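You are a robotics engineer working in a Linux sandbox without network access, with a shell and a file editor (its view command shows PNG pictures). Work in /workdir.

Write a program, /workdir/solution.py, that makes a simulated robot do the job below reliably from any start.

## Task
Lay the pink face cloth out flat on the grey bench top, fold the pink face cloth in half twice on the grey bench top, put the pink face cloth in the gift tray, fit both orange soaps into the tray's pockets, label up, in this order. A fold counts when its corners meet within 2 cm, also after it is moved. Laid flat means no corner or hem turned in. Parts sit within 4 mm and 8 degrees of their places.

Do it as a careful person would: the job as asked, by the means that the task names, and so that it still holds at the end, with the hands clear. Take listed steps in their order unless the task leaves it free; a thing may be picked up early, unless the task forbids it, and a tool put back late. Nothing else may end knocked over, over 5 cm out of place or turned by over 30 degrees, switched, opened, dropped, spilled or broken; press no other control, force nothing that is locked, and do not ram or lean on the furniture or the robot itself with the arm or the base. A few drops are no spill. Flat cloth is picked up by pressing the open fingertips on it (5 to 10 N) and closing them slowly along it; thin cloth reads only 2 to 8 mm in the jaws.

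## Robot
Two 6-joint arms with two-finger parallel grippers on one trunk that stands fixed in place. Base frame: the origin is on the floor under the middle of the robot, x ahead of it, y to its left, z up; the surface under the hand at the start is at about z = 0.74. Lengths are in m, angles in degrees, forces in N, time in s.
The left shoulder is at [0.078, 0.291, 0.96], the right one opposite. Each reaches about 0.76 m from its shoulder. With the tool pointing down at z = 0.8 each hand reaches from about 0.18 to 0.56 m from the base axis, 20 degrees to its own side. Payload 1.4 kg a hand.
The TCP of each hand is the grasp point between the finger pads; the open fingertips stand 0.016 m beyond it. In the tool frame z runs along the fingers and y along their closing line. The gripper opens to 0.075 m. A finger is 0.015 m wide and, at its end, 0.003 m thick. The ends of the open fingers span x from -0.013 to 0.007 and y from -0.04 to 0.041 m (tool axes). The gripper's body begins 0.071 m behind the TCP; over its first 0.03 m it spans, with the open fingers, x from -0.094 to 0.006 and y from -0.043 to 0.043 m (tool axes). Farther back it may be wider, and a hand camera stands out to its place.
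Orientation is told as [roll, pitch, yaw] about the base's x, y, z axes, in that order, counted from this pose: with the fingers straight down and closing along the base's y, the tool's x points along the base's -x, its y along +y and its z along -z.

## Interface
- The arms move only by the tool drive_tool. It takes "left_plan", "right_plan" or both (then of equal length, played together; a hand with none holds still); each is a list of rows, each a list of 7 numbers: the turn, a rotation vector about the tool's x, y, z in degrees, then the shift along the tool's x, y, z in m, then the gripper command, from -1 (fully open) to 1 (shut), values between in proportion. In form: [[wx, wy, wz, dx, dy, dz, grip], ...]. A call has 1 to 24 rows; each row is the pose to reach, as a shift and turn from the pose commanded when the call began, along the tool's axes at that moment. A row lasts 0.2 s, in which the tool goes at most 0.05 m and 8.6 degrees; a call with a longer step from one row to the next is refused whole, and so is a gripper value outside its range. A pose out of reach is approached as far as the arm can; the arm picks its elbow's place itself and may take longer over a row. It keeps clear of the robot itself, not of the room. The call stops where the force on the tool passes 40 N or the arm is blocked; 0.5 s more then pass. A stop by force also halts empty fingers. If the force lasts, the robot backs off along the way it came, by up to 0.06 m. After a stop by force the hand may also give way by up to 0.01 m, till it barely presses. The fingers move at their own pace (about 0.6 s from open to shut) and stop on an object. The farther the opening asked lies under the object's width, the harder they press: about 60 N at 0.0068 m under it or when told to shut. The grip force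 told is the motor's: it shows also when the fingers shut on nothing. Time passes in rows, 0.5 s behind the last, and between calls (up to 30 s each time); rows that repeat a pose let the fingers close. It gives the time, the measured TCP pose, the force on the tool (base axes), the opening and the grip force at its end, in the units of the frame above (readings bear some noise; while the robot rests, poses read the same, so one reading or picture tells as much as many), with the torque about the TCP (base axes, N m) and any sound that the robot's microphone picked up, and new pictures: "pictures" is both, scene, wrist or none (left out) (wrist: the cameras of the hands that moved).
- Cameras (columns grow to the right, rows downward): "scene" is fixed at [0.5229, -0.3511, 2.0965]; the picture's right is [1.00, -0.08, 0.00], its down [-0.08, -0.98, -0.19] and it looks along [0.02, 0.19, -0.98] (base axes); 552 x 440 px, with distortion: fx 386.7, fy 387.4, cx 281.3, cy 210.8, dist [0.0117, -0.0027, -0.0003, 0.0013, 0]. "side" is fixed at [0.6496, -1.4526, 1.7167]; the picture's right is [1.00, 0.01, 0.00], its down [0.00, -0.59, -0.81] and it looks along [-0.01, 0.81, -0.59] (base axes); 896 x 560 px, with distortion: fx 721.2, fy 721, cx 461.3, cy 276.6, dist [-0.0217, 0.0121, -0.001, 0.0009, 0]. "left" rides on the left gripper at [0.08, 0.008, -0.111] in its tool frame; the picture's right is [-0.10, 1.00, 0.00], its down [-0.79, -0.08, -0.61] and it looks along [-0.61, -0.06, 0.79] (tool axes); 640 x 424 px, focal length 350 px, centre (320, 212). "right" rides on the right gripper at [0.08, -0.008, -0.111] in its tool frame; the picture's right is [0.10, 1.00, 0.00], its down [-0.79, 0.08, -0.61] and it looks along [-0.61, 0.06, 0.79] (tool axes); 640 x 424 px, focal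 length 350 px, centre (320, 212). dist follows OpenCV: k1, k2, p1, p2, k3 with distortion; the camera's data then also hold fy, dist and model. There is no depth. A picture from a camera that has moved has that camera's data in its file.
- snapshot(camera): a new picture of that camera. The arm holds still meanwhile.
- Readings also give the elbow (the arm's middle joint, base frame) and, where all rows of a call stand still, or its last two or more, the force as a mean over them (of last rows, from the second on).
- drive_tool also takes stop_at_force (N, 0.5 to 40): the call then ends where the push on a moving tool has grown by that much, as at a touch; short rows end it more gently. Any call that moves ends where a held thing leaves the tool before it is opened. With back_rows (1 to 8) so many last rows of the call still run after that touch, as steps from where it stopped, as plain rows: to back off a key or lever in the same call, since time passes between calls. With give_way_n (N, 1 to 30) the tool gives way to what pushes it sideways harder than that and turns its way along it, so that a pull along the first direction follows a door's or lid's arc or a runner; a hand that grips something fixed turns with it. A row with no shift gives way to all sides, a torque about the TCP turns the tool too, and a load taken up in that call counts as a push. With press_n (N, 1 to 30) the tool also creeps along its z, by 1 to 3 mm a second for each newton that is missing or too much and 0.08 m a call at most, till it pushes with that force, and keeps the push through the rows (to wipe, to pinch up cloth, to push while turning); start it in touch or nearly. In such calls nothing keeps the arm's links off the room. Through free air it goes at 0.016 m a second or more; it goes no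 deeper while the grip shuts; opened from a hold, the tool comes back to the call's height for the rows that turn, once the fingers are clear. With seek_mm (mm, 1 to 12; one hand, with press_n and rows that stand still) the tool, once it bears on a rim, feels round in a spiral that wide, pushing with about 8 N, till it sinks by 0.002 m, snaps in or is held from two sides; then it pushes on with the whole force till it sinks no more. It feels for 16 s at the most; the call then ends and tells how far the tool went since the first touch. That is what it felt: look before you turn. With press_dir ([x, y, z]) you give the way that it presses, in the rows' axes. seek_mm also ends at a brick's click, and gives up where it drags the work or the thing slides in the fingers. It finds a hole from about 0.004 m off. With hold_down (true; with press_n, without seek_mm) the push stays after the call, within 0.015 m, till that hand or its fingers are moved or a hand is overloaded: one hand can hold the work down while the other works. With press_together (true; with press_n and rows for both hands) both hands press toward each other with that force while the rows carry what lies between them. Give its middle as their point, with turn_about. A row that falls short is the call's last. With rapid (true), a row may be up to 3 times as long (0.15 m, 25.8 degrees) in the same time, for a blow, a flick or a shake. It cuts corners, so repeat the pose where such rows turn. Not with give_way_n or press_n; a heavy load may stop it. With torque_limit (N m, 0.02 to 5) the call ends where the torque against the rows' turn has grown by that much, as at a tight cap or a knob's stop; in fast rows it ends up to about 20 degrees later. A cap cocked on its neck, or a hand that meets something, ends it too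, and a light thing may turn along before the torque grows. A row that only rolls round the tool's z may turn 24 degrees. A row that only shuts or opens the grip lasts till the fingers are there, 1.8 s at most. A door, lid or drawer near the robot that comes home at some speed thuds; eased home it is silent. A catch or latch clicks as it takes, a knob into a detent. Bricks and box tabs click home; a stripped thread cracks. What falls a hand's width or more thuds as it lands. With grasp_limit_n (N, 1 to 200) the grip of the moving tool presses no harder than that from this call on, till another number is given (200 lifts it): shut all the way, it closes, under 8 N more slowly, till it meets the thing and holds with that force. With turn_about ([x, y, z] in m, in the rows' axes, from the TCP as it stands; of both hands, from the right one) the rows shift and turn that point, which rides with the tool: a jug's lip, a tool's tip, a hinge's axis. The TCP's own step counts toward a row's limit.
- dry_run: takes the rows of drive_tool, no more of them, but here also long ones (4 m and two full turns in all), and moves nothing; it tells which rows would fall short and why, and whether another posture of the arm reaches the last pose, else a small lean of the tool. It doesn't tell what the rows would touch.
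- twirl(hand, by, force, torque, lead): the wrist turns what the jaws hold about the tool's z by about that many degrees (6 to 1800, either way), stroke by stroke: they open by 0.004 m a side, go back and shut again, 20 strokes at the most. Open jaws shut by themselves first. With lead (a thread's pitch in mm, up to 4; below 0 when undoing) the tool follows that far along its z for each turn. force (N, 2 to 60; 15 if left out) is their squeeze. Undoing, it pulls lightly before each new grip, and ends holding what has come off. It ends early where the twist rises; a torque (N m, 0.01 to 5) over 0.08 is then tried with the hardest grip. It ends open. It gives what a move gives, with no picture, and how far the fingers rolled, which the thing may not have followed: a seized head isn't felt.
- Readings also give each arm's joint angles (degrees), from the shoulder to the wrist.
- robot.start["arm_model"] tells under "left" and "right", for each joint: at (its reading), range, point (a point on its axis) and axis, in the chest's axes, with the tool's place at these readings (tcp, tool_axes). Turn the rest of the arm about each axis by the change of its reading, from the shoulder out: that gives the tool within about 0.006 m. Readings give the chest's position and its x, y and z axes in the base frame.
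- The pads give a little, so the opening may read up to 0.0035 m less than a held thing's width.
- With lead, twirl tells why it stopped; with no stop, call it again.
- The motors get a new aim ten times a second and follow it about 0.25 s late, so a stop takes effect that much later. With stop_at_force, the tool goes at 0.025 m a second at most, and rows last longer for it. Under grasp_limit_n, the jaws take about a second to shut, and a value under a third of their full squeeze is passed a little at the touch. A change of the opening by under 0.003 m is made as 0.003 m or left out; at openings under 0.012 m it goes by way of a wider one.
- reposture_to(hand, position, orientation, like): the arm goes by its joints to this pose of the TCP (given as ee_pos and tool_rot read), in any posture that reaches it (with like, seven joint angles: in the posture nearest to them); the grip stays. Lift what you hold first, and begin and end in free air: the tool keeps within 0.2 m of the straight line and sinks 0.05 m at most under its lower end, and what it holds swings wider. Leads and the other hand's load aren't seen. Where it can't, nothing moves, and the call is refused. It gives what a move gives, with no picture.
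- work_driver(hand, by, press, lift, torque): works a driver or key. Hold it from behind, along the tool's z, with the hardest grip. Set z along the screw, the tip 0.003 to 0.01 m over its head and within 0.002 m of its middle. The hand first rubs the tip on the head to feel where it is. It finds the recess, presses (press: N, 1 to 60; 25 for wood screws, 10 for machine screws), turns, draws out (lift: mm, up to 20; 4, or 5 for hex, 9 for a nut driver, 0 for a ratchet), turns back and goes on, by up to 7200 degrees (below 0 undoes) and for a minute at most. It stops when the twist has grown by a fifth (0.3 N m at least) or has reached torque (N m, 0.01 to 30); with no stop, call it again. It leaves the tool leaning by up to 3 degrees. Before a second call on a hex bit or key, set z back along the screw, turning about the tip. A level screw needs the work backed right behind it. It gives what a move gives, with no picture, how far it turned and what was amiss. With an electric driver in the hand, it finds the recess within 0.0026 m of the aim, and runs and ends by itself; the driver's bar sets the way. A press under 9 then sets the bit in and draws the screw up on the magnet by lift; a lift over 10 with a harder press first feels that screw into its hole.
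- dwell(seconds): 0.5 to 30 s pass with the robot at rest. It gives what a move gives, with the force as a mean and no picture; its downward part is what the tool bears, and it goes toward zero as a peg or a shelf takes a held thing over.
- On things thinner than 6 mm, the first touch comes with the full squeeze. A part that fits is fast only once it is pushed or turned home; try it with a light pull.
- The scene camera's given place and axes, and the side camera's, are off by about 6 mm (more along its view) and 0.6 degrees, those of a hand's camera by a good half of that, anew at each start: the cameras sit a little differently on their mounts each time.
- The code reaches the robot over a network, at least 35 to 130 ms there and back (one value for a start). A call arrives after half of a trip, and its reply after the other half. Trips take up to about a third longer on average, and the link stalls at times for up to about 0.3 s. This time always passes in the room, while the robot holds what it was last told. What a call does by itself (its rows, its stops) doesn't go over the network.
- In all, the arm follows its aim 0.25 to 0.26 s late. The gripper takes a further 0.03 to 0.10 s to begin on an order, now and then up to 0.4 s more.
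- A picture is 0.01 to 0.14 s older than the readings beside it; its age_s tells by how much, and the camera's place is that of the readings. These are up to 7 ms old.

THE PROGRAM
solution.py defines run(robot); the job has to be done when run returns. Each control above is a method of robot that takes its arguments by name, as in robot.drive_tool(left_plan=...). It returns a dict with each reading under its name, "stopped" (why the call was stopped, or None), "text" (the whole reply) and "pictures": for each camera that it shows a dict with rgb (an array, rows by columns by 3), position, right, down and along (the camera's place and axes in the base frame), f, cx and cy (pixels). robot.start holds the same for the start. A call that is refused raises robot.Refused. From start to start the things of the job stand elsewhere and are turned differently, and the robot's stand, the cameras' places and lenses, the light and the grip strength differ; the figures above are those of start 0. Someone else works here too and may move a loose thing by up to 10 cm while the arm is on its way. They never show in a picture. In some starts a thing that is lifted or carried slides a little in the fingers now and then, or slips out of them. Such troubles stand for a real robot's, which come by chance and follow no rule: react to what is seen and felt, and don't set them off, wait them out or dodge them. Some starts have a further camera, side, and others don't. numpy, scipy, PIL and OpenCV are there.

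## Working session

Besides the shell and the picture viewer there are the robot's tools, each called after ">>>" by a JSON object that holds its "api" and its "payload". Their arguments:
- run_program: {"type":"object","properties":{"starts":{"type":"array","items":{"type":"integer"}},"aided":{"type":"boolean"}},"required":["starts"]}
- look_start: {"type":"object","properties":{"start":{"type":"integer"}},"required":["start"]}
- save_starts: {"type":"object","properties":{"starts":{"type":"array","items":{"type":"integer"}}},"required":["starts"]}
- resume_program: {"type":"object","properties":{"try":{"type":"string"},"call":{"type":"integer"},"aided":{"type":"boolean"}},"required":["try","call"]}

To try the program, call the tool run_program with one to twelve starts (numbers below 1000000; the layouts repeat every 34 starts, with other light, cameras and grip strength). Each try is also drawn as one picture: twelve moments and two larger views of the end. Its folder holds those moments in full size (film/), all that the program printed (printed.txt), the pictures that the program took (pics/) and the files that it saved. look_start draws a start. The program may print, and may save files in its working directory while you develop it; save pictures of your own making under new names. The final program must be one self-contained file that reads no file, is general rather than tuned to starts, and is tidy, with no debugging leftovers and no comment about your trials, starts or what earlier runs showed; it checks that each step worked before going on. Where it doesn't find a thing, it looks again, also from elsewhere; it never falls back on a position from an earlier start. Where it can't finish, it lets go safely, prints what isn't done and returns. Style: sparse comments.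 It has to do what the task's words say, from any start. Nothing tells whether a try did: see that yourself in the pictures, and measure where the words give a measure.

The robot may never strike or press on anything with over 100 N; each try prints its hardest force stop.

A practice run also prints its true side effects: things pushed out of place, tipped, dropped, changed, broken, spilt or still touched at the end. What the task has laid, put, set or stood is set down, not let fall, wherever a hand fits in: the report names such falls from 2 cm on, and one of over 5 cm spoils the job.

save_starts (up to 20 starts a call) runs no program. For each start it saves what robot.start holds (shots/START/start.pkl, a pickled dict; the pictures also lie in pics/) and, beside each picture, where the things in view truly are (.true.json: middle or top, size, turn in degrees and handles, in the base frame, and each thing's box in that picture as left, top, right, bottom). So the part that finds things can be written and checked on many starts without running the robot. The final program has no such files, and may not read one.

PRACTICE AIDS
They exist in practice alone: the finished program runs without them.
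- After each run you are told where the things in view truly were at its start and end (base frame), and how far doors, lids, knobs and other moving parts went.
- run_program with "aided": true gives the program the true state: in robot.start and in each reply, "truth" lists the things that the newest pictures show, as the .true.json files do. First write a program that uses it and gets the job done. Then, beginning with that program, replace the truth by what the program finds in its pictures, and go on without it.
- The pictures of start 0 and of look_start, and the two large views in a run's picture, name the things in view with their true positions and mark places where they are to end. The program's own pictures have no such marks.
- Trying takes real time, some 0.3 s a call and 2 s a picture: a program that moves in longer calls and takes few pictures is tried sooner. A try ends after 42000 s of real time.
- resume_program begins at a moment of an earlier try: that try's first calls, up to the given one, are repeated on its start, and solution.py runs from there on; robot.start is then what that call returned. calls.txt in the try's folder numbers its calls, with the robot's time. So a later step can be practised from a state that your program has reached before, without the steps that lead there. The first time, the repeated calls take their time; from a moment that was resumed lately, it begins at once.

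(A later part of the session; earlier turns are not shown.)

View /workdir/runs/042_start9/pics/113_right.png

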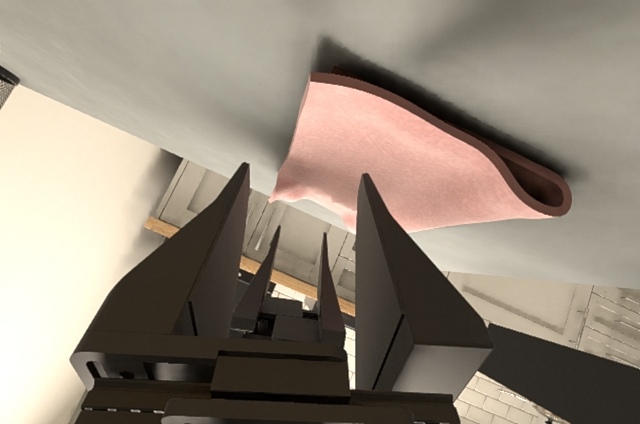

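View /workdir/runs/041_start4/film.png

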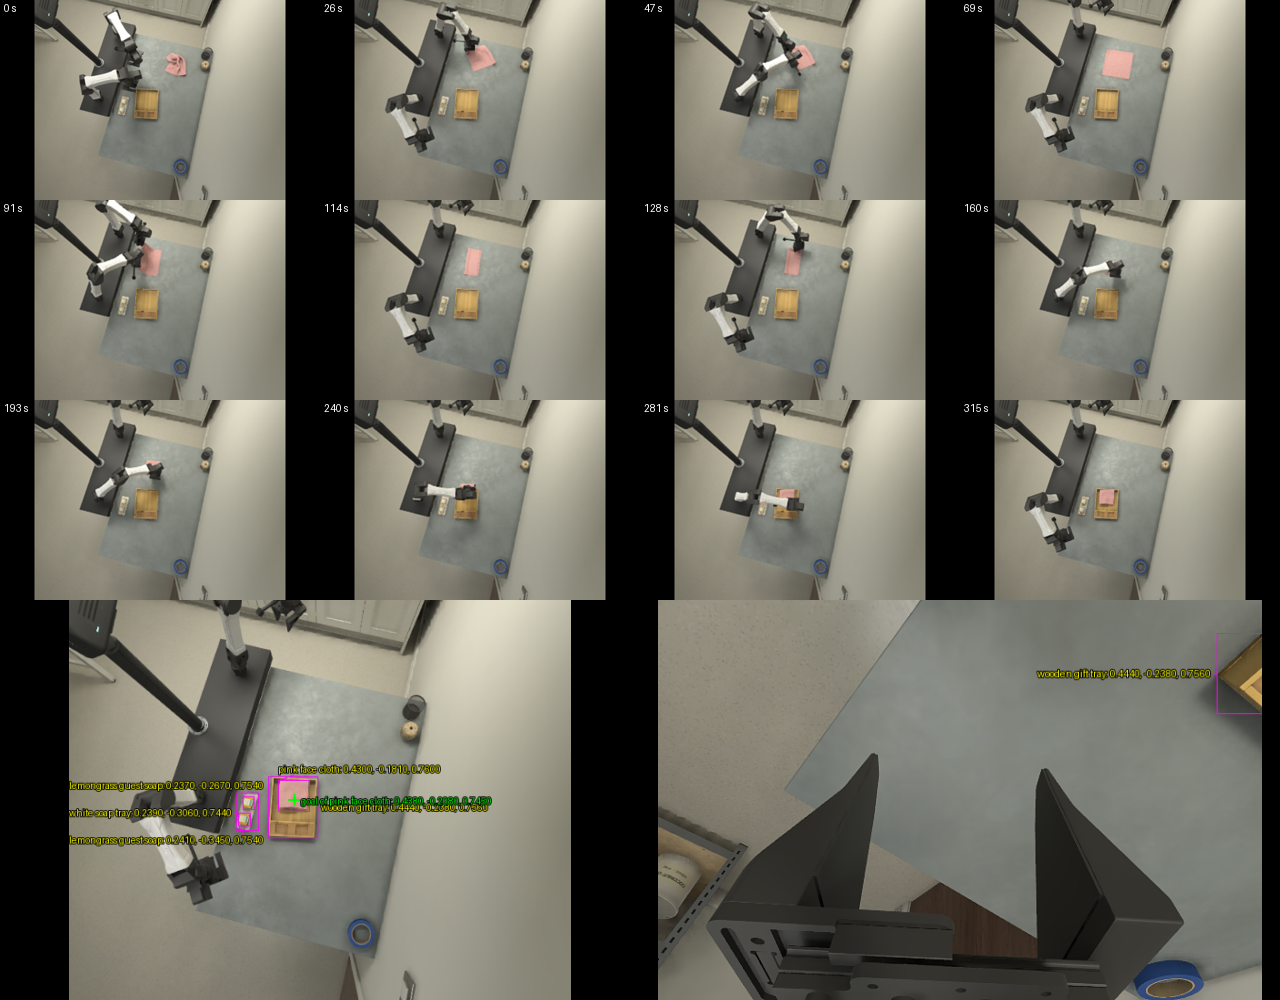

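```bash
cd /workdir; python3 r3.py 041 040 039; grep -n "^FOLD1" -A45 runs/041_start29/log.txt | cut -c1-190 | head -120
```

```text
041_start5   GAP -25 -12 mean -18.5 v  -7.0 | g29 w2.3 c[-55,38] c2[-86,67] tip-62,40 bmv0 bz3 ds[5,4] | g29 w3.6 c[-43,48] c2[-76,75] tip-43,42 bmv2 bz3 ds[3,2]
041_start4   GAP -14 -10 mean -12.0 v  -6.0 | g23 w4.0 c[-51,46] c2[-80,75] tip-51,38 bmv0 bz3 ds[0,0] | g28 w3.5 c[-48,47] c2[-77,81] tip-50,37 bmv0 bz3 ds[5,3]
041_start19  GAP  -5 -12 mean  -8.5 v -14.5 | g22 w3.6 c[-44,50] c2[-79,72] tip-43,42 bmv0 bz3 ds[0,2] | g32 w2.7 c[-45,50] c2[-78,78] tip-47,40 bmv2 bz3 ds[3,3]
039_start22  GAP  -8  -8 mean  -8.0 v  -6.0 | g26 w3.0 c[-49,45] c2[-62,78] tip-49,34 bmv0 bz3 ds[-4,-2] | g25 w3.2 c[-42,38] c2[-73,58] tip-42,35 bmv0 bz5 ds[2,2]
040_start17  GAP  -5  -9 mean  -7.0 v  -8.5 | g38 w3.8 c[-63,38] c2[-89,67] tip-53,39 bmv0 bz3 ds[-1,-1] | g32 w4.9 c[-63,30] c2[-81,65] tip-57,34 bmv0 bz3 ds[-1,-2]
041_start12  GAP   0 -14 mean  -7.0 v -11.5 | g24 w3.9 c[-51,35] c2[-78,66] tip-52,39 bmv0 bz3 ds[0,1] | g26 w3.7 c[-37,42] c2[-69,70] tip-45,41 bmv0 bz3 ds[3,2]
040_start6   GAP  -7  -6 mean  -6.5 v  -5.0 | g32 w5.0 c[-56,41] c2[-87,66] tip-59,40 bmv0 bz3 ds[2,3] | g33 w4.7 c[-59,37] c2[-88,67] tip-51,40 bmv0 bz3 ds[1,-1]
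039_start3   GAP   1 -11 mean  -5.0 v  -8.5 | g36 w3.8 c[-54,37] c2[-70,68] tip-51,38 bmv1 bz5 ds[-6,-3] | g25 w2.1 c[-32,36] c2[-52,65] tip-42,39 bmv0 bz3 ds[-3,1]
041_start22  GAP  -3  -7 mean  -5.0 v -11.5 | g24 w4.6 c[-40,49] c2[-67,74] tip-41,40 bmv0 bz5 ds[-4,0] | g28 w3.4 c[-40,42] c2[-70,70] tip-38,41 bmv0 bz4 ds[3,1]
040_start21  GAP   1  -5 mean  -2.0 v -10.5 | g32 w4.0 c[-59,37] c2[-85,63] tip-51,42 bmv0 bz5 ds[-1,1] | g27 w4.0 c[-46,40] c2[-78,69] tip-47,41 bmv0 bz3 ds[5,3]
041_start10  GAP   1  -5 mean  -2.0 v -12.0 | g28 w4.0 c[-56,42] c2[-85,69] tip-46,40 bmv0 bz3 ds[0,-1] | g31 w3.5 c[-38,47] c2[-70,75] tip-37,40 bmv0 bz3 ds[2,1]
040_start14  GAP   8  -7 mean   0.5 v -12.5 | g24 w6.4 c[-47,40] c2[-79,67] tip-38,40 bmv0 bz3 ds[-1,-2] | g29 w4.6 c[-48,35] c2[-74,67] tip-38,40 bmv0 bz3 ds[-1,-1]
039_start2   GAP  10  -8 mean   1.0 v -15.0 | g31 w4.6 c[-50,29] c2[-73,56] tip-42,40 bmv0 bz9 ds[-6,-3] | g33 w4.6 c[-55,38] c2[-86,66] tip-44,41 bmv0 bz3 ds[0,-1]
041_start29  GAP  -2   4 mean   1.0 v  -8.5 | g30 w4.0 c[-60,40] c2[-88,66] tip-56,41 bmv1 bz3 ds[2,2] | g31 w3.7 c[-39,40] c2[-64,67] tip-33,41 bmv0 bz3 ds[-2,-2]
040_start13  GAP  14 -11 mean   1.5 v -21.5 | g22 w2.5 c[-38,49] c2[-58,83] tip-39,37 bmv0 bz3 ds[1,-1] | g30 w4.5 c[-52,39] c2[-82,69] tip-47,41 bmv0 bz3 ds[2,2]
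040_start16  GAP   3   0 mean   1.5 v -12.0 | g25 w3.1 c[-44,39] c2[-75,65] tip-42,40 bmv0 bz4 ds[2,3] | g28 w3.6 c[-44,36] c2[-69,68] tip-41,38 bmv0 bz3 ds[-2,0]
039_start12  GAP  12  -6 mean   3.0 v -12.5 | g24 w4.6 c[-44,40] c2[-71,67] tip-43,40 bmv0 bz3 ds[1,0] | g31 w3.7 c[-58,34] c2[-83,70] tip-56,37 bmv0 bz4 ds[4,1]
040_start11  GAP   3   3 mean   3.0 v  -8.0 | g26 w4.2 c[-52,42] c2[-79,67] tip-44,41 bmv0 bz3 ds[0,1] | g31 w4.5 c[-45,37] c2[-74,66] tip-37,41 bmv0 bz3 ds[-4,-1]
040_start0   GAP   8   2 mean   5.0 v  -5.5 | g31 w4.8 c[-52,40] c2[-72,72] tip-54,40 bmv0 bz3 ds[1,1] | g30 w4.5 c[-50,36] c2[-76,69] tip-42,40 bmv0 bz3 ds[0,0]
041_start26  GAP   2   9 mean   5.5 v  -5.0 | g30 w3.3 c[-48,42] c2[-77,69] tip-43,41 bmv0 bz3 ds[0,0] | g28 w3.3 c[-40,33] c2[-60,62] tip-25,40 bmv0 bz9 ds[-11,-3]
041_start2   GAP  14   3 mean   8.5 v  -9.5 | g24 w3.8 c[-47,40] c2[-74,64] tip-35,43 bmv0 bz9 ds[-6,-1] | g30 w4.6 c[-50,37] c2[-78,66] tip-38,40 bmv0 bz3 ds[0,0]
041_start9   GAP  16   6 mean  11.0 v -13.0 | g26 w4.5 c[-51,43] c2[-74,73] tip-39,40 bmv0 bz3 ds[-6,-2] | g31 w3.8 c[-44,33] c2[-73,64] tip-42,38 bmv0 bz3 ds[4,3]
040_start7   GAP  21   4 mean  12.5 v  -9.0 | g26 w4.0 c[-49,43] c2[-74,71] tip-44,40 bmv0 bz3 ds[-2,-1] | g21 w3.6 c[-33,50] c2[-61,79] tip-31,40 bmv0 bz3 ds[0,0]
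040_start20  GAP  29  10 mean  19.5 v -11.0 | g26 w4.2 c[-52,34] c2[-78,64] tip-46,39 bmv4 bz5 ds[-1,-1] | g32 w3.6 c[-32,42] c2[-61,73] tip-28,44 bmv-1 bz3 ds[-2,-5]
040_start23  GAP  20  19 mean  19.5 v   3.5 | g25 w4.3 c[-46,42] c2[-74,73] tip-41,40 bmv0 bz3 ds[-6,-1] | g17 w3.5 c[-12,35] c2[-35,64] tip-15,36 bmv0 bz3 ds[-6,-2]
25:FOLD1
26-  sight left [-4. -4.] [-15.  -2.] 0.97
27-  sight right [3. 1.] [-17.   8.] 0.98
28-  sight left [2. 1.] [-19.  -6.] 0.97
29-  sight right [-1.  0.] [-14.   9.] 0.98
30-  touch   t=72 l p=[0.28  0.262 0.756] e=[-11.2   1.8  -4.6] rot=[ 13. -13. -90.] F=[-0.  2.  9.] w=0.0392 ff=0.0
31-  touch   t=72 r p=[0.297 0.039 0.767] e=[-5.3 -2.7  5.7] rot=[-14. -13.  96.] F=[ 0.  0. 11.] w=0.0394 ff=0.0
32-  touch   t=75 l p=[0.296 0.264 0.756] e=[ 1.2  2.9 -1.1] rot=[ -3. -13. -87.] F=[ 1. -2.  8.] w=0.0392 ff=0.1
33-  touch   t=75 r p=[0.309 0.043 0.764] e=[3.1 0.6 6.4] rot=[  2. -14.  92.] F=[-2. -1.  9.] w=0.0392 ff=0.0
34-  sight left [ 2. -4.] [-17.  -5.] 0.96
35-  gauge l in=-0.3 side=7.2 level=-1.7
36-  sight right [-4. -7.] [-16.   9.] 0.96
37-  gauge r in=7.8 side=7.1 level=5.9
38-NOTE again
39-  touch   t=78 l p=[0.297 0.257 0.756] e=[ 1.1  1.7 -1.3] rot=[ -3. -13. -87.] F=[1. 2. 7.] w=0.0392 ff=0.0
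40-  touch   t=78 r p=[0.302 0.037 0.764] e=[2.2 1.3 6.5] rot=[  3. -14.  92.] F=[ 1. -0. 10.] w=0.0392 ff=0.0
41-  sight left [-2. -1.] [-16. -11.] 0.96
42-  gauge l in=3.4 side=2.8 level=-1.9
43-  sight right [-1.  0.] [-21.   3.] 0.96
44-  gauge r in=3.4 side=1.1 level=5.9
45-  LEVEL l layers=1 bench=-3.0 step=2.8 trim=-1.8
46-  LEVEL r layers=1 bench=7.0 step=0.6 trim=-5.0
47-  pinch   t=82 l p=[0.3   0.258 0.753] e=[-12.    0.1  -2.9] rot=[  6. -14. -89.] F=[-6. -1. 10.] w=0.004 ff=51.6
48-  pinch   t=82 r p=[0.314 0.038 0.763] e=[-5.7 -0.4  6.4] rot=[ -4. -14.  94.] F=[-6. -5. 12.] w=0.0037 ff=51.7
49-BITE left 30 -19 0.004
50-BITE right 31 23 0.0037
51-  carry   t=84 l p=[0.283 0.256 0.903] e=[7.6 0.  2.1] rot=[  2. -14. -88.] F=[-0.  2. -2.] w=0.004 ff=51.8
52-  carry   t=84 r p=[0.285 0.039 0.9  ] e=[ 3.2  3.2 -0.6] rot=[ -1. -15.  93.] F=[-0. -2. -3.] w=0.0035 ff=51.8
53-  carry   t=87 l p=[0.301 0.248 0.812] e=[ 2.  -0.5 -0.4] rot=[  0. -14. -88.] F=[ 1. -2.  4.] w=0.004 ff=52.3
54-  carry   t=87 r p=[0.321 0.03  0.822] e=[3.4 4.1 2. ] rot=[ -1. -14.  93.] F=[-1.  0.  3.] w=0.0035 ff=52.6
55-  sight left [-20.   7.] [-18. -12.] 0.98
56-  sight right [7. 4.] [-22.   3.] 0.97
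57-TR lay L tip [314, 232, 56] C [308, 248, 61] D [438, 268, 3] sh [-39, -5] | R tip [323, 20, 66] B [318, -5, 64] A [446, -1, 3] sh [-15, 8] top 73
58-  carry   t=90 l p=[0.343 0.255 0.82 ] e=[ 4.2 -1.6 -0.6] rot=[  1. -14. -88.] F=[-6. -2.  1.] w=0.004 ff=52.5
59-  carry   t=90 r p=[0.386 0.036 0.828] e=[ 1.   3.7 -0.2] rot=[ -1. -15.  93.] F=[-9. -6.  0.] w=0.0035 ff=52.0
60-  sight left [2. 1.] [-38.  -7.] 0.97
61-  sight right [-2. -3.] [-15.   7.] 0.98
62-TR lay L tip [356, 237, 64] C [351, 255, 69] D [439, 268, 3] sh [-37, -4] | R tip [387, 24, 72] B [382, 0, 70] A [446, -1, 3] sh [-17, 5] top 81
63-  carry   t=92 l p=[0.371 0.257 0.792] e=[ 2.2 -2.5 -0.5] rot=[  0. -14. -88.] F=[-6. -1.  2.] w=0.004 ff=51.9
64-  carry   t=92 r p=[0.412 0.037 0.8  ] e=[0.9 6.  0.5] rot=[ -1. -15.  93.] F=[-10.  -6.   0.] w=0.0035 ff=52.3
65-  sight left [ 2. -1.] [-36.  -6.] 0.98
66-  sight right [-2. -2.] [-17.   4.] 0.99
67-TR lay L tip [383, 236, 38] C [379, 255, 43] D [439, 268, 3] sh [-35, -5] | R tip [413, 22, 45] B [407, -1, 43] A [446, -1, 3] sh [-19, 3] top 54
68-  carry   t=96 l p=[0.385 0.256 0.765] e=[ 2.  -3.5  1.1] rot=[  0. -15. -88.] F=[-6. -2.  4.] w=0.004 ff=52.3
69-  carry   t=96 r p=[0.421 0.033 0.773] e=[-0.   2.9  1.4] rot=[ -0. -14.  93.] F=[-9. -6.  2.] w=0.0037 ff=51.8
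70-  carry   t=97 l p=[0.386 0.255 0.763] e=[ 3.1 -4.   2.7] rot=[  0. -15. -88.] F=[-6. -2.  4.] w=0.004 ff=52.1
```

```bash
cd /workdir; ls runs | sed 's/_start.*//' | uniq -c | tr '\n' ' '; echo; for f in src/x1[5-9].py src/x2[0-6].py; do echo "#### $f"; cut -c1-220 $f | head -70; done | head -330
```

```text
      1 003       3 004      12 005      12 006      12 007       6 008      12 009      12 010       8 011       6 012      12 013      12 014       1 015      12 016       1 017       1 018       1 019       1 020       1 021       1 022       1 023       1 024       1 025      12 026       1 027      12 028       1 029       1 030       1 031       1 032       1 033       1 034       1 035       1 036       1 037       4 038       4 039      12 040      12 041       1 042 
#### src/x15.py
STARTS=[2,3,12,22,9,8,19,26,5,10,4,33]
def view(job,tag,xy,way,slope,hands,u,v):
    for h in hands:
        g=job.outlook(h,xy,way,slope,0.16)
        if g and job.rig.travel({h:g},SPAN,hold=1,pictures='wrist'):
            dev_view(job,tag,h,xy,way); job.rig.rise([h],0.1); return h
    log('  no view',tag)
def main(robot):
    dev_reply(robot.start); n=which(robot); i=STARTS.index(n) if n in STARTS else 0; defaults()
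    V=[dict(d3=0.04),dict(d3=0.03,rim=0.132)][i%2]; VAR.update(V); log('VAR',V)
    rig=Rig(robot); job=Cloth(rig)
    for _ in range(2):
        VAR['pairs']=None
        o=job.spread(); q,u,v=job.frame_of(o)
        job.first_fold(o); o=job.look()
        if o.area<0.58*CLOTH**2: break
    else: return
    q,u,v=job.frame_of(o); dev_state('fold1',u,v)
    view(job,'stripR',q[2],v,45,['right'],u,v); rig.park(['right']); view(job,'stripL',q[3],-v,45,['left'],u,v)
    for _ in range(3):
        job.second_fold(o); o=job.look(); dev_state('fold2',u,v)
        if o.area<0.45*CLOTH**2: break
    if o.area>0.36*CLOTH**2: return
    q,u,v=job.frame_of(o)
    view(job,'packR',q[2],v,48,['right'],u,v); rig.park(['right']); inward=-v
    for _ in range(2):
        o,inward=job.present(o,inward); q,u,v=job.frame_of(o,inward)
        view(job,'packL',q[3],-v,48,['left'],u,v); rig.park(['left'])
        job.stow(o,inward); o=job.look(); w=VAR['uv'][0]; dev_state('stow',*VAR['uv'])
        log('off centre',np.array(VAR['uv'])@(o.centre-points_of(job.tray,BED)[:2]),'area',round(o.area/CLOTH**2,3),'overhang',round(job.overhang(o),3))
        if job.overhang(o)<0.06: break
    q,u,v=job.frame_of(o,w)
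    for tag,way in (('trayOpen',-u),('trayHem',-v)):
        view(job,tag,q[3],way,58,['right','left'],u,v); rig.park()
#### src/x16.py

def mid_fold(job,o,hand='left',w0=0.045,ku=0.0,lean=40,push=5.0,way=1,rapid=True,kv=0.0,pitch=0):
    rig=job.rig; quad,u,v=job.frame_of(o); c=quad.mean(0)+ku*u+kv*v
    ends=[(quad[0]+quad[3])/2,(quad[1]+quad[2])/2]
    R=job.steady(hand,(c,bearing(u),0),(ends[0],bearing(u),0),(ends[1],bearing(u),0))[0]
    sh=[]
    for e in ends:
        for k in range(2):
            ps=job.paths({hand:[(e,0.05)]},{hand:R})[hand]
            (rig.travel({hand:ps[0][:2]},w0,hold=1,pictures='wrist') if k==0 else rig.move({hand:ps},hold=1,pictures='wrist'))
            ch=job.sight(hand,o.points,e,0.04,0.04,0.008)
            if ch is not None and norm(ch)<0.012: break
        sh.append(job.shift[hand].copy())
    job.shift[hand]=(sh[0]+sh[1])/2
    job.carry({hand:[(c,0.05),(c,0.025)]},{hand:R},hold=1); rig.settle([hand],0.001,3)
    job.carry({hand:[(c,0.003)]},{hand:R},0.008)
    job.carry({hand:[(c,0.003)]},{hand:R},push=push,hold=1,pictures='wrist'); dev_track('touch',job,u,v)
    job.carry({hand:[(c,0.003,w) for w in [*np.linspace(w0,0.016,10),0.003]]},{hand:R},push=push,hold=3,pictures='wrist'); dev_track('pinch',job,u,v)
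    t=way*v; a=c-0.05*t
    job.carry({hand:[(c,0.05),(c-0.02*t,0.1),(a,0.165)]},{hand:R},hold=3,pictures='wrist'); dev_track('hang0',job,u,v)
    for p,l in ((30,0),(-20,0),(pitch,lean)):
        R2=tool(bearing(u),p,-way*l)
        job.carry({hand:[(a,0.165)]},{hand:R2},hold=4,pictures='wrist'); dev_track(f'hang {p} {l}',job,u,v)
    if rapid:
        job.carry({hand:[(a,0.15),(a,0.15),(a+0.07*t,0.12),(a+0.14*t,0.07),(a+0.17*t,0.045)]},{hand:R2},0.12,rapid=True,pictures='wrist')
    else:
        job.carry({hand:[(a,0.135),(a+0.06*t,0.11),(a+0.11*t,0.08),(a+0.16*t,0.05)]},{hand:R2},0.025,pictures='wrist')
    dev_track('half',job,u,v); e=a+0.185*t
    job.carry({hand:[(e,0.028)]},{hand:R2},hold=1,pictures='wrist'); dev_track('down',job,u,v)
    job.carry({hand:[(e,0.03,0.02),(e+0.008*t,0.036,0.04),(e+0.025*t,0.05,0.05),(e+0.035*t,0.09)]},{hand:R2},0.012,pictures='wrist'); dev_state('free',u,v)
#### src/x17.py
def main(robot):
    dev_reply(robot.start); defaults()
    rig=Rig(robot); dev_resync(rig); job=Cloth(rig)
    o=job.look(); q,u,v=job.frame_of(o); oc=np.array(TRUTH['pink face cloth']['own_corners']); A,B,C,D=np.argsort(oc[:,2])
    VAR['pairs']=dict(left=(C,D),right=(B,A)); VAR['order']=[C,B,A,D]; dev_state('fold2',u,v)
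    job.stow(o); o,_,w=after_stow(job); q=o.quad(); c=q[np.argmax(q@(-left_of(w)-w))]
    views(job,{'right':(c,w)},-left_of(w),w,'tray',(46,68))
#### src/x18.py
def peek(job,hand,target,yaw,pitch,dist,roll=0):
    """camera `dist` from target, which is seen 12 degrees above the picture's middle (clear of the fingers)"""
    rig=job.rig; R=tool(yaw,pitch,roll); ray=R@unit([-0.33,0,0.94]); cam=np.r_[target[:2]+job.shift[hand],target[2]]-dist*ray
    p=cam-R@[0.08,0,-0.111]; end=tips(p,R); log('peek',hand,yaw,pitch,'tips z',round(end[2]-BENCH,3),reaches(hand,p,R))
    if end[2]-BENCH<0.05: p=p+(0.05-end[2]+BENCH)*UP
    if reaches(hand,p,R): rig.rise([hand],0.09); rig.travel({hand:(p,R)},SPAN,hold=1,pictures='wrist')
def main(robot):
    dev_reply(robot.start); defaults()
    rig=Rig(robot); dev_resync(rig); job=Cloth(rig)
    o=job.look(); q,u,v=job.frame_of(o)
    t=np.r_[q[3]-0.0*v,BENCH+0.015]
    for yaw,pitch in ((-135,20),(-125,30),(-110,38),(-90,38)): peek(job,'left',t,yaw,pitch,0.2)
    rig.park()
    for yaw,pitch in ((105,38),(110,30)): peek(job,'right',t,yaw,pitch,0.2)
#### src/x19.py
def halve(job, quad, places, yaws, way, span, layers, least, lean, push, end):
    """pinch at places, lift, lay down moving along `way`"""
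    rig=job.rig; spots={}; leant={}
    for h,at in places.items():
        roll=lean*np.sign(-way@heading(yaws[h]+90))
        turns=job.steady(h,(at,yaws[h],0),(at+end*way,yaws[h],roll),least=least); log('  pitch',h,turns and round(math.degrees(math.asin(-turns[0][2,0]))))
        spots[h]=Spot(at,at,turns[0]); spots[h].radius=0.16; leant[h]=turn_of(math.radians(lean)*np.r_[left_of(way),0])@turns[0]
    U=VAR['uv']
    if job.pinch(quad,spots,span,layers,push=push):
        rig.stay(list(spots),pictures='wrist'); dev_state('pinch',*U)
        W=lambda stops:{h:[(s.at+(end+x)*way,*r) for x,*r in stops] for h,s in spots.items()}
        job.carry(W([(-end,0.04),(-0.06,0.1),(-0.085,0.135)]),{h:s.R for h,s in spots.items()},hold=3,pictures='wrist'); dev_state('hang',*U); dev_side(rig)
        job.carry(W([(-0.085,0.112),(-0.06,0.085),(-0.035,0.055),(-0.012,0.028),(0,0.006+0.005*layers)]),leant,0.015,hold=1,pictures='wrist'); dev_state('down',*U)
        w=0.018+0.008*layers; k=math.sin(math.radians(lean)); z=0.006+0.005*layers
        job.carry(W([(0.002,z+0.002,w*0.6),(0.004,z+0.006,w),(0.004+0.04*k,z+0.03,w),(0.01+0.05*k,z+0.06,w)]),leant,0.012,pictures='wrist'); dev_state('open',*U)
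    job.let_go(list(spots))
def centre_lift(job,o,hand,span,push,force):
    q,u,v=job.frame_of(o); at=q.mean(0); rig=job.rig; U=VAR['uv']
    R=job.steady(hand,(at,bearing(u),0),least=0)[0]; s=Spot(at,at,R); s.radius=0.08
    rig.stay([hand],grasp_limit_n=force)
    if job.pinch(q,{hand:s},span,4,push=push):
        rig.stay([hand],pictures='wrist'); dev_state('pinch',*U)
        job.carry({hand:[(at,0.05),(at,0.12)]},{hand:R},hold=3,pictures='wrist'); dev_state('hang',*U); dev_side(rig)
        job.carry({hand:[(at,0.05),(at,0.02)]},{hand:R},0.012,hold=1,pictures='wrist'); dev_state('down',*U)
        job.carry({hand:[(at,0.014,w) for w in np.linspace(0.025,span,7)]},{hand:R},0.012,hold=1,push=2,pictures='wrist'); dev_state('open',*U)
    job.let_go([hand],span); rig.stay([hand],grasp_limit_n=200)
def main(robot):
    dev_reply(robot.start); defaults()
    rig=Rig(robot); dev_resync(rig); job=Cloth(rig)
    o=job.look(); q,u,v=job.frame_of(o); dev_order(q); VAR['uv']=u,v; log(q.round(3).tolist())
    halve(job,q,dict(left=(q[0]+q[3])/2-0.035*v,right=(q[1]+q[2])/2+0.035*v),dict(left=bearing(-v),right=bearing(v)),-u,0.05,1,14,35,7,0.06)
    o=job.look(); q,u,v=job.frame_of(o); dev_state('fold1',u,v)
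    halve(job,q,dict(left=q.mean(0)),dict(left=bearing(u)),v,0.07,2,0,40,8,0.06)
    o=job.look(); q,u,v=job.frame_of(o); dev_state('fold2',u,v)
    centre_lift(job,o,'left',0.075,8,200); o=job.look(); dev_state('relaid',u,v)
#### src/x20.py

def jpinch(job, shape, spots, width, profile, push, layers=1):
    rig=job.rig; self=job
    if not job.hover(shape, spots, width, layers): return False
    def close(hands, widths, lift=0.0, rock=0.0, **options):
        paths = self.paths({h: [s.stop(w, lift + 0.001, rock) for w in widths] for h, s in spots.items()})
        return rig.move({h: paths[h] for h in hands}, **options)
    def touch(rock, finger, **options):
        close(spots, [width], 0.0 if finger else 0.003 * layers - 0.001, rock, step=0.008)
        close(spots, [width], 0.0, rock, push=VAR['feel'], hold=2, **options)
        return {h: s.pads(rig.pose(h), width)[finger][2] for h, s in spots.items()}
    bench, clear = touch(0.007, 1), 0.004 + 0.005 * layers
    close(spots, [width], clear, -0.005, step=0.012)
    cloth = touch(-0.005, 0, pictures='wrist'); g={}
    for h,s in spots.items():
        g[h]=VAR['d']+self.gauge(h, shape, s, layers)@s.inward
        s.trim = np.clip(cloth[h] - bench[h] - s.step - VAR['bias'][layers], -0.005, 0.005) / width
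    log('G',{h:round(x*1000) for h,x in g.items()})
    for k in range(len(profile(0.025))):
        ways={h:[s.stop(w,0.001,0.0 if not a else -max(w,0.016)*math.sin(math.radians(a))-s.step) for w,a in profile(g[h])[k]] for h,s in spots.items()}
        rig.move(self.paths(ways),push=push,hold=1,pictures='wrist'); dev_show(rig,list(spots),f'ph{k}')
    return True
def main(robot):
    dev_reply(robot.start); defaults()
    rig=Rig(robot); dev_resync(rig); job=Cloth(rig)
    def J(delta,ang):
        def f(g):
            c=g+0.002-delta
            return [[(w,0) for w in np.linspace(g+0.012,c,4)],[(c,a) for a in np.linspace(0,ang,6)[1:]],[(c-0.004,ang),(c-0.008,ang)],[(0.013,ang*0.6),(0.013,ang*0.3),(0.013,0),(0.0012,0),(0.0012,0),(0.0012,0)]]
        return f
    def K(delta,ang):
        def f(g):
            c=g+0.002-delta
            return [[(w,0) for w in np.linspace(g+0.012,c,4)],[(c,ang/4),(c-0.0035,ang/2),(c-0.0035,ang*0.75),(c-0.007,ang)],[(0.013,ang*0.6)],[(0.013,ang*0.3),(0.013,0),(0.0012,0),(0.0012,0),(0.0012,0)]]
        return f
    for site,d,prof in ((0,0.028,J(0.003,32)),(0.08,0.028,K(0.002,28)),(0.19,0.028,J(0.005,36))):
        o=job.look(); q,u,v=job.frame_of(o); VAR['d']=d; spots={}
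        for hand,corner in zip(HANDS,q):
            s=SIGN[hand]
            if site==0: at,yaw,inw,mark=corner-s*0.022*v+d*u,bearing(-s*v),u,corner
            else: at,yaw,inw=corner+site*u-s*d*v,bearing(u),-s*v; mark=corner+site*u
            R=job.steady(hand,(at,yaw,0),least=14 if site==0 else 0)[0]
            spots[hand]=Spot(at,mark,R,inw,0.003)
        log('SITE',site)
        if jpinch(job,q,spots,d+0.012,prof,6.0):
            job.carry({h:[s.stop(0.003,0.02)[:2]+(None,s.stop(0.003,0)[3])] for h,s in spots.items()},hold=1,pictures='wrist')
            job.carry({h:[s.stop(0.003,0.004)[:2]+(None,s.stop(0.003,0)[3])] for h,s in spots.items()})
            job.carry({h:[s.stop(w,0.003,-0.3*w) for w in (0.014,0.03,0.045)]+[s.stop(0.045,0.03,-0.01)] for h,s in spots.items()},hold=1,pictures='wrist')
        job.let_go(HANDS)
    job.look()
#### src/x21.py

def corners_now():
    return np.array(TRUTH['pink face cloth']['own_corners'])[VAR['order']]
def trial_lay(self, shape, marks, ends, turns, way, height, layers, low=False):
    rig=self.rig; u,v=VAR['uv']; idx={'left':3,'right':2} if layers==1 else {'left':2}
    for h in ends: self.sight(h, shape, marks[h], 0.022, 0.06, EDGE[layers] + 0.001)
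    oc0=corners_now(); r=lambda a: np.round(np.asarray(a)*1000).astype(int).tolist()
    for name,T in VAR['trials'][layers]:
        log('TRIAL',name); start=corners_now(); out=[]
        for x,z in T:
            d=corners_now()-oc0
            self.carry({h:[(xy+d[idx[h],:2]-x/1000*way,z/1000)] for h,xy in ends.items()},turns,0.02,hold=1,pictures='wrist')
            oc=corners_now(); top={'left':0,'right':1}
            log('  AT',x,z,*[f"{h[0]}: slide {r((oc[idx[h],:2]-start[idx[h],:2])@way)} gap {r((oc[top[h],:2]-oc[idx[h],:2])@way)} tip {r((tips(*rig.pose(h))[:2]-oc[idx[h],:2])@way)}" for h in ends])
        if name!=VAR['trials'][layers][-1][0]:
            d=corners_now()-oc0
            self.carry({h:[(xy+d[idx[h],:2]-x/1000*way,z/1000) for x,z in ((25,50),(90,90),(150,70),(175,45),(140,85),(105,95))] for h,xy in ends.items()},turns,0.03,hold=1,pictures='wrist')
    d=corners_now()-oc0
    pins = {h: Spot(xy+d[idx[h],:2] - 0.003 * way, None, tool(yaw_of(turns[h]), math.degrees(math.asin(-turns[h][2, 0]))), -way) for h, xy in ends.items()}
    low=0.008 if layers==1 else 0.013
    self.carry({h: [s.stop(0.006, low)[:2] + (None, s.R)] for h, s in pins.items()}, None, 0.008, hold=1, pictures='wrist')
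    self.unroll(pins, low, 0.04 + 0.006 * layers, lambda w: -0.3 * w)
def main(robot):
    dev_reply(robot.start); defaults()
    rig=Rig(robot); dev_resync(rig); job=Cloth(rig); Cloth.lay_on=trial_lay
    VAR['trials']={2:[('T1',[(70,90),(50,80),(35,68),(25,55),(12,35),(0,18)]),('T2',[(70,95),(40,90),(20,75),(10,55),(5,35),(0,18)]),('T3',[(65,70),(40,62),(25,60),(10,58),(8,40),(0,18)])],
                   1:[('T1',[(70,90),(50,75),(35,58),(24,42),(12,26),(0,12)]),('T2',[(70,95),(40,85),(20,65),(10,45),(5,26),(0,12)]),('T3',[(65,60),(40,52),(25,50),(10,48),(8,30),(0,12)])]}
    o=job.look(); q,u,v=job.frame_of(o)
    if o.area>0.8*CLOTH**2:
        job.first_fold(o); job.look(); dev_state('fold1',u,v)
    else:
        VAR['pairs']=P=true_pairs(u,v); VAR['order']=[P['left'][0],P['right'][0],P['right'][1],P['left'][1]]; dev_state('fold1',u,v)
        job.second_fold(o); job.look(); dev_state('fold2',u,v)
#### src/x22.py

def ridge_stow(self, outline, to_tray=True, ku=0.045, kv=0.062, angle=0, push=9.0, limit=20):
    rig, hand = self.rig, 'right'
    quad, u, v = self.frame_of(outline); centre=quad.mean(0)
    at = quad[2] - ku*u + kv*v; yaw=bearing(u)+angle
    bed=points_of(self.tray, BED)[:2]; azimuth=bearing(bed-base_of(hand)[:2])
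    spin = min((wrap(bearing(self.tray[1][:,0])-bearing(u),90)+k for k in (-90,0,90)), key=lambda a: abs(wrap(yaw+a-azimuth-15))) if to_tray else 0
    Q=rz(math.radians(spin))[:2,:2]; end=bed+Q@(at-centre) if to_tray else at
    turns=self.steady(hand,(at,yaw,0),(end,yaw+spin,0)); log('turns',spin,turns and turns[0][2,0])
    seen=None
    if to_tray:
        rig.travel({hand: self.paths({hand:[(end,0.1)]},{hand:turns[1]})[hand][0][:2]}, SPAN, hold=1, pictures='wrist')
        shift = np.r_[self.shift[hand], 0]
        seen = sight_tray(rig.hand_view(hand), (self.tray[0] + shift, self.tray[1])); log('  tray', None if seen is None else (seen[0] - self.tray[0] - shift) * 1000)
    spot=Spot(at,centre,turns[0]); spot.radius=0.06
    if not self.hover(outline.points,{hand:spot},SPAN,4): return log('no hover')
    if seen is not None: end=points_of(seen,BED)[:2]-self.shift[hand]+Q@(at-centre)
    def go(xy,R,stops,**o):
        self.carry({hand:[(xy,*s) for s in stops]},{hand:R},o.pop('step',0.01),**o); dev_state('step',u,v) if 'pictures' in o else 0
    go(at,turns[0],[(0.014,)]); go(at,turns[0],[(0.012,)],push=push,hold=2,pictures='wrist')
    go(at,turns[0],[(0.012,w) for w in np.linspace(SPAN,0.045,7)],push=push,hold=1,pictures='wrist')
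    go(at,turns[0],[(0.012,w) for w in np.linspace(0.045,0.012,8)],push=push,hold=3,pictures='wrist',grasp_limit_n=limit)
    go(at,turns[0],[(0.05,),(0.1,)],step=0.015,hold=1,pictures='wrist'); dev_side(rig)
    if to_tray: self.carry({hand:[(end,0.1)]},{hand:turns[1]},0.025,hold=1,pictures='wrist'); dev_side(rig)
    u,v=Q@u,Q@v; z=0.005*to_tray
    go(end,turns[1],[(0.04+z,),(0.016+z,)],hold=1,pictures='wrist')
    go(end,turns[1],[(0.012+z,)],push=push*0.6,hold=1)
    go(end,turns[1],[(0.012+z,w) for w in np.linspace(rig.width(hand),SPAN,12)],push=push*0.6,hold=2,pictures='wrist')
    go(end,turns[1],[(0.03+z,),(0.06,)],hold=1,pictures='wrist')
    self.let_go([hand]); o=self.look(); dev_state('stow',u,v); log('off centre',o.centre-bed,'area',o.area/CLOTH**2); dev_side(rig)
    return o,u,v
def main(robot):
    dev_reply(robot.start); defaults()
    rig=Rig(robot); dev_resync(rig); job=Cloth(rig)
    o=job.look(); q,u,v=job.frame_of(o)
    oc=np.array(TRUTH['pink face cloth']['own_corners']); A,B,C,D=np.argsort(oc[:,2]); VAR['pairs']=dict(left=(C,D),right=(B,A)); dev_state('fold2',u,v)
    o,u,v=ridge_stow(job,o)
    q=o.quad(); c=q[np.argmax(q@(u-v))]
    views(job,{'right':(c,v)},u,v,'tray',(40,))
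#### src/x23.py

def near_stow(self, outline):
    log('STOW')
    rig, hand = self.rig, 'right'
    quad, u, v = self.frame_of(outline)
    bite = VAR['d3']
    at = quad[1] + VAR['s3'] * unit(quad[0] - quad[1]) + bite * u
    azimuth = bearing(self.tray[0] - base_of(hand)) - 30

    def landing(tray, at):
        trail, overhang = heading(azimuth + wrap(bearing(tray[1][:, 0]) - azimuth, 90)), quad.mean(0) - at
        return points_of(tray, BED)[:2] - (overhang @ u + VAR['back3']) * trail - (overhang @ v) * left_of(trail), trail

    end, trail = landing(self.tray, at)
    poses = (at, bearing(v), 0), (at - 0.03 * u, bearing(v), -8), (at, bearing(v), -44), (end, bearing(trail) + 90, -VAR['out3'])
    turns = self.steady(hand, *poses, least=VAR['least3']) or self.steady(hand, *poses[:3])
    if not turns:
        raise Failed('the folded cloth is out of reach')
    log('  pitch', round(math.degrees(math.asin(-turns[0][2, 0]))), 'trail', bearing(trail))
    spot = Spot(at, quad[1] + 0.02 * v, turns[0], u, VAR['step3'])
    leant = turn_of(-math.radians(VAR['out3']) * np.r_[v, 0]) @ spot.R

    def down(tray, stops):
        end, trail = landing(tray, spot.at)
        return ({hand: [(end + x * trail, *rest) for x, *rest in stops]},
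                {hand: rz(math.radians(bearing(trail) - bearing(u))) @ leant})

    rig.travel({hand: self.paths(*down(self.tray, [(0.02, 0.1)]))[hand][0][:2]}, 0.06, hold=1, pictures='wrist')
    shift = np.r_[self.shift[hand], 0]
    seen = sight_tray(rig.hand_view(hand), (self.tray[0] + shift, self.tray[1]))
    log('  tray', None if seen is None else (seen[0] - self.tray[0] - shift) * 1000); DBG.clear()
    if self.pinch(quad, {hand: spot}, min(bite + 0.022, SPAN), 4, True, push=VAR['push3']):
        tray = self.tray if seen is None else (seen[0] - np.r_[self.shift[hand], 0], seen[1])
        rig.stay([hand], pictures='wrist')
        dev_gaps('held', u, v)
        if (self.carry({hand: [(spot.at + 0.005 * u, 0.05, None, spot.stop(0, 0)[3]), (spot.at + 0.025 * u, 0.1), (spot.at + 0.02 * u, 0.15)]},
                       {hand: leant}, pictures='wrist') and not dev_gaps('up', u, v)
                and self.carry(*down(tray, [(VAR['down'][0][0], 0.15)]), 0.025, hold=1, pictures='wrist')):
            dev_side(rig)
            end, trail = landing(tray, spot.at); VAR['uv'] = trail, left_of(trail); dev_gaps('over', *VAR['uv'])
            for stop in VAR['down'][1:]:
                self.carry(*down(tray, [stop]), 0.014, hold=1, pictures='wrist'); dev_gaps('down', *VAR['uv'])
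            pin = Spot(end, None, rz(math.radians(bearing(trail) - bearing(u))) @ spot.R, trail, VAR['unstep3'])
            pin.trim, width = spot.trim, bite + 0.016
            self.carry({hand: [pin.stop(0.011, VAR['low3'] + 0.007)[:2] + (None, pin.stop(0.011, 0)[3])]}, None, 0.008, hold=1, pictures='wrist')
            dev_gaps('low', *VAR['uv']); dev_show(rig, hand, 'low')
            self.unroll({hand: pin}, VAR['low3'], width, lambda w: 0.0, VAR['unpush'])
    self.let_go([hand], 0.05)
def main(robot):
    dev_reply(robot.start); defaults()
    VAR.update(d3=0.045, s3=0.055, out3=42, least3=0, back3=0.0, unstep3=0.012, low3=0.008, down=[(0.06,0.15),(0.055,0.105),(0.035,0.07),(0.012,0.046),(0.002,0.032)])
    rig=Rig(robot); dev_resync(rig); job=Cloth(rig)
    o=job.look(); q,u,v=job.frame_of(o)
    oc=np.array(TRUTH['pink face cloth']['own_corners']); A,B,C,D=np.argsort(oc[:,2]); VAR['pairs']=dict(left=(C,D),right=(B,A)); VAR['order']=[C,B,A,D]; dev_state('fold2',u,v)
    near_stow(job,o); o=job.look(); dev_state('stow',*VAR['uv']); log('off centre',np.array(VAR['uv'])@(o.centre-points_of(job.tray,BED)[:2]),'area',o.area/CLOTH**2); dev_side(rig)
#### src/x24.py

def trial(self, outline, hand, edge, inward, yaw, bite, out, step, land, low=0.004):
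    rig=self.rig; quad,u,v=self.frame_of(outline); at=edge+bite*inward; k=np.sign(left_of(heading(yaw))@inward)
    turns=self.steady(hand,(at,yaw,0),(at-0.03*inward,yaw,8*k),(at,yaw,out*k),least=0); log('  pitch', round(math.degrees(math.asin(-turns[0][2, 0]))))
    VAR['most']=math.sin(math.radians(out))
    spot=Spot(at,edge,turns[0],inward,step); spot.radius=0.05
    if self.pinch(quad,{hand:spot},min(bite+0.026,SPAN),4,True,push=VAR['push3']):
        R=spot.stop(0,0)[3]
        def go(stops,tag): self.carry({hand:[(spot.at+x*inward,z) for x,z in stops]},{hand:R},0.014,hold=1,pictures='wrist'); dev_state(tag,u,v)
        rig.stay([hand], pictures='wrist'); dev_state('held',u,v)
        go([(0.01,0.04),(0.035,0.08)],'lift'); go([(0.06,0.11),(0.06,0.15)],'up'); dev_side(rig)
        for s in land: go([s],'down')
        dev_show(rig,hand,'low')
        pin=Spot(spot.at+land[-1][0]*inward,None,spot.R,inward,step); pin.trim=spot.trim
        self.unroll({hand:pin},low,bite+0.016,lambda w:0.0,VAR['unpush'])
    self.let_go([hand],0.05); o=self.look(); dev_state('stow',u,v); return o
def main(robot):
    dev_reply(robot.start); defaults(); VAR['chunks']=1
    rig=Rig(robot); dev_resync(rig); job=Cloth(rig)
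    o=job.look(); q,u,v=job.frame_of(o)
    oc=np.array(TRUTH['pink face cloth']['own_corners']); A,B,C,D=np.argsort(oc[:,2]); VAR['pairs']=dict(left=(C,D),right=(B,A)); VAR['order']=[C,B,A,D]; dev_state('fold2',u,v)
    trial(job,o,'left',q[3]+0.05*unit(q[0]-q[3]),-v,bearing(u),0.04,45,0.012,[(0.075,0.115),(0.05,0.09),(0.025,0.06),(0.005,0.035),(-0.005,0.016)])
#### src/x25.py
```

```bash
cd /workdir; for d in runs/01[5789]_* runs/02[0-57]_* runs/029_* runs/03[0-7]_*; do echo "== $d $(grep -o 'def \(ridge_stow\|centre_lift\|near_stow\|trial\|jpinch\|trial_lay\|mid_fold\|peek\|scoop\|spine[a-z_]*\)' $d/solution.py | tr '\n' ' ')"; done; for d in $(grep -l "def ridge_stow\|def centre_lift" runs/*/solution.py); do d=$(dirname $d); echo "=== $d"; grep -h "^ST\|pinch\|carry" $d/log.txt | cut -c1-170 | tail -32; done
```

```text
== runs/015_start4 
== runs/017_start4 def mid_fold 
== runs/018_start4 
== runs/019_start4 def mid_fold 
== runs/020_start4 def mid_fold 
== runs/021_start4 def mid_fold 
== runs/022_start4 
== runs/023_start4 def peek 
== runs/024_start4 def peek 
== runs/025_start4 def peek 
== runs/027_start10 
== runs/029_start4 def centre_lift 
== runs/030_start4 def jpinch 
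== runs/031_start4 def trial_lay 
== runs/032_start4 def trial_lay 
== runs/033_start10 def ridge_stow 
== runs/034_start10 def near_stow 
== runs/035_start10 def trial 
== runs/036_start10 
== runs/037_start10 def spine_stow 
=== runs/029_start4
  pinch   t=84 l p=[0.423 0.248 0.759] e=[-1.  -0.4  2.2] rot=[ -0. -14. -86.] F=[-0. -1. 13.] w=0.005 ff=14.1
  pinch   t=84 r p=[0.423 0.037 0.757] e=[-6.1 -0.3  0.5] rot=[  0. -13.  94.] F=[-5. -5. 10.] w=0.004 ff=53.5
ST pinch B-A[-222, 0] C-D[-219, 0] z [3, 3, 6, 5] A [546, -16] D [548, 251] top 25 t=85
  carry   t=88 l p=[0.447 0.248 0.889] e=[-1.6 -1.5 -1.6] rot=[ -0. -14. -86.] F=[-9. -1. -1.] w=0.0047 ff=13.6
  carry   t=88 r p=[0.455 0.037 0.894] e=[ 1.2 -1.2  4. ] rot=[ -4. -17.  94.] F=[-9. -7. -2.] w=0.004 ff=52.6
ST hang B-A[-12, -19] C-D[-31, -13] z [21, 37, 12, 29] A [467, -10] D [490, 250] top 154 t=88
  carry   t=92 l p=[0.356 0.244 0.765] e=[0.9 0.8 1.2] rot=[ 36. -11. -95.] F=[1. 2. 7.] w=0.0047 ff=12.2
  carry   t=92 r p=[0.359 0.034 0.762] e=[-1.8  0.9 -1.5] rot=[-35. -12. 102.] F=[ 1. -1.  4.] w=0.004 ff=52.4
ST down B-A[-20, -17] C-D[3, -15] z [3, 6, 3, 5] A [434, -13] D [445, 251] top 29 t=92
  carry   t=95 l p=[0.323 0.238 0.829] e=[ 6.3 -3.   5.6] rot=[ 38. -12. -95.] F=[ 0.  4. -5.] w=0.0257 ff=0.0
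  carry   t=95 r p=[0.323 0.035 0.826] e=[1.  4.2 2.2] rot=[-36. -12. 102.] F=[ 2.  3. -3.] w=0.0262 ff=0.1
ST open B-A[-26, -17] C-D[0, -15] z [3, 5, 3, 5] A [434, -13] D [444, 250] top 30 t=95
ST fold1 B-A[-27, -19] C-D[-1, -15] z [3, 5, 3, 5] A [431, 22] D [463, 285] top 30 t=101
  pinch   t=113 l p=[0.386 0.135 0.761] e=[-1.3 -0.6  3.6] rot=[-1.  1.  8.] F=[ 1.  2. 14.] w=0.009 ff=29.8
ST pinch B-A[-18, -1] C-D[-7, -19] z [10, 6, 7, 3] A [432, 2] D [442, 235] top 41 t=114
  carry   t=116 l p=[0.384 0.11  0.888] e=[-3.  -0.6 -2.6] rot=[-0.  1.  8.] F=[-3.  2. -3.] w=0.009 ff=29.0
ST hang B[-45, -3] C[-22, 22] D[20, 33] max=75 z [22, 18, 18, 19] A [447, 74] top 160 t=116
  carry   t=121 l p=[0.389 0.205 0.769] e=[ 0.2 -1.1  0.9] rot=[-40.   6.   6.] F=[-6. -2.  4.] w=0.0088 ff=28.7
ST down B[-45, 1] C[-24, 51] D[13, 128] max=140 z [3, 14, 3, 3] A [443, 59] top 46 t=121
  carry   t=123 l p=[0.391 0.247 0.827] e=[ 1.6 -1.1 -1. ] rot=[-40.   6.   6.] F=[-0. -2. -3.] w=0.0343 ff=0.0
ST open B[-48, 1] C[-26, 53] D[12, 130] max=143 z [3, 9, 3, 3] A [444, 57] top 43 t=123
ST fold2 B[-48, -16] C[-34, 40] D[-9, 126] max=143 z [3, 9, 3, 3] A [428, 211] top 43 t=127
  pinch   t=141 l p=[0.377 0.158 0.766] e=[1.6 1.1 9. ] rot=[ 0. -0. -6.] F=[-1. -0. 18.] w=0.02 ff=52.5
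ST pinch B[-60, 14] C[-47, 55] D[-8, 100] max=101 z [3, 14, 9, 3] A [459, 68] top 51 t=142
  carry   t=144 l p=[0.375 0.159 0.876] e=[ 0.   2.2 -0.2] rot=[ 0. -0. -6.] F=[-0.  0. -4.] w=0.0195 ff=49.9
ST hang B[-65, -20] C[-54, 17] D[-36, 13] max=68 z [89, 102, 117, 59] A [465, 107] top 161 t=144
  carry   t=147 l p=[0.374 0.159 0.776] e=[-1.   2.1  0.3] rot=[ 0.  0. -6.] F=[-1.  1.  3.] w=0.0195 ff=49.6
ST down B[-68, -19] C[-56, 21] D[-20, 21] max=71 z [3, 8, 18, 3] A [466, 104] top 62 t=147
  carry   t=149 l p=[0.375 0.159 0.771] e=[-0.7  1.9  0.7] rot=[ 0.  0. -6.] F=[-0. -0.  6.] w=0.0747 ff=0.1
ST open B[-68, -38] C[-50, 13] D[-6, 15] max=81 z [3, 8, 5, 3] A [460, 98] top 56 t=149
ST relaid B[-65, -58] C[-49, -3] D[-7, 13] max=83 z [3, 8, 4, 3] A [438, 255] top 52 t=155
=== runs/033_start10
ST fold2 B[0, -8] C[8, -7] D[-5, 6] max=18 z [3, 8, 14, 27] A [478, -7] top 43 t=179
  carry   t=194 r p=[0.433 0.048 0.772] e=[-0.8  1.4  3.5] rot=[  0. -20.  -2.] F=[-4. -1.  4.] w=0.075 ff=0.0
  carry   t=195 r p=[0.433 0.048 0.767] e=[-1.5  1.   0.3] rot=[  0. -20.  -2.] F=[-2.  0. 12.] w=0.075 ff=0.0
ST step B[0, -8] C[7, -7] D[-6, 5] max=18 z [3, 10, 17, 24] A [478, -7] top 44 t=195
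  carry   t=198 r p=[0.435 0.05  0.767] e=[ 1.   3.  -0.2] rot=[  1. -21.  -2.] F=[-1. -0. 12.] w=0.0447 ff=0.0
ST step B[0, -7] C[7, -7] D[-7, 1] max=16 z [3, 9, 13, 22] A [479, 7] top 43 t=198
  carry   t=202 r p=[0.436 0.05  0.767] e=[ 1.7  3.1 -0.2] rot=[  1. -21.  -2.] F=[-4. -2. 12.] w=0.0205 ff=17.4
ST step B[0, -6] C[5, -10] D[-10, 0] max=18 z [3, 8, 13, 21] A [479, 16] top 47 t=202
  carry   t=204 r p=[0.434 0.046 0.854] e=[ 0.1 -0.8 -0.7] rot=[ -0. -20.  -2.] F=[-1. -0. -4.] w=0.0187 ff=18.3
ST step B[1, -12] C[8, -18] D[-9, -15] max=19 z [61, 72, 80, 97] A [477, 29] top 131 t=204
  carry   t=208 r p=[ 0.584 -0.178  0.854] e=[ 0.  -4.4 -0.6] rot=[ -0. -20.  38.] F=[-17.  -3.  -2.] w=0.0185 ff=16.4
  carry   t=211 r p=[ 0.59  -0.177  0.786] e=[ 5.3 -2.7 10.4] rot=[ -1. -21.  39.] F=[0. 0. 5.] w=0.0182 ff=16.0
ST step B[6, -22] C[11, -26] D[-1, -16] max=28 z [7, 14, 20, 33] A [379, -537] top 64 t=211
  carry   t=212 r p=[ 0.589 -0.175  0.78 ] e=[ 4.2 -1.2  8.2] rot=[ -0. -21.  39.] F=[-7. -1. 10.] w=0.018 ff=18.6
  carry   t=216 r p=[ 0.591 -0.178  0.772] e=[ 6.8 -4.1  0.2] rot=[ -1. -21.  40.] F=[-2. -1.  9.] w=0.075 ff=0.0
ST step B[10, -20] C[21, -21] D[14, -6] max=29 z [7, 11, 19, 48] A [378, -535] top 61 t=216
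  carry   t=218 r p=[ 0.585 -0.178  0.815] e=[ 0.7 -4.2 -0.5] rot=[  0. -20.  39.] F=[-2. -0. -4.] w=0.075 ff=0.0
ST step B[10, -23] C[19, -28] D[15, -11] max=33 z [7, 10, 17, 39] A [378, -535] top 59 t=218
ST stow B[10, -23] C[20, -27] D[15, -12] max=33 z [7, 9, 17, 39] A [378, -535] top 59 t=224
```

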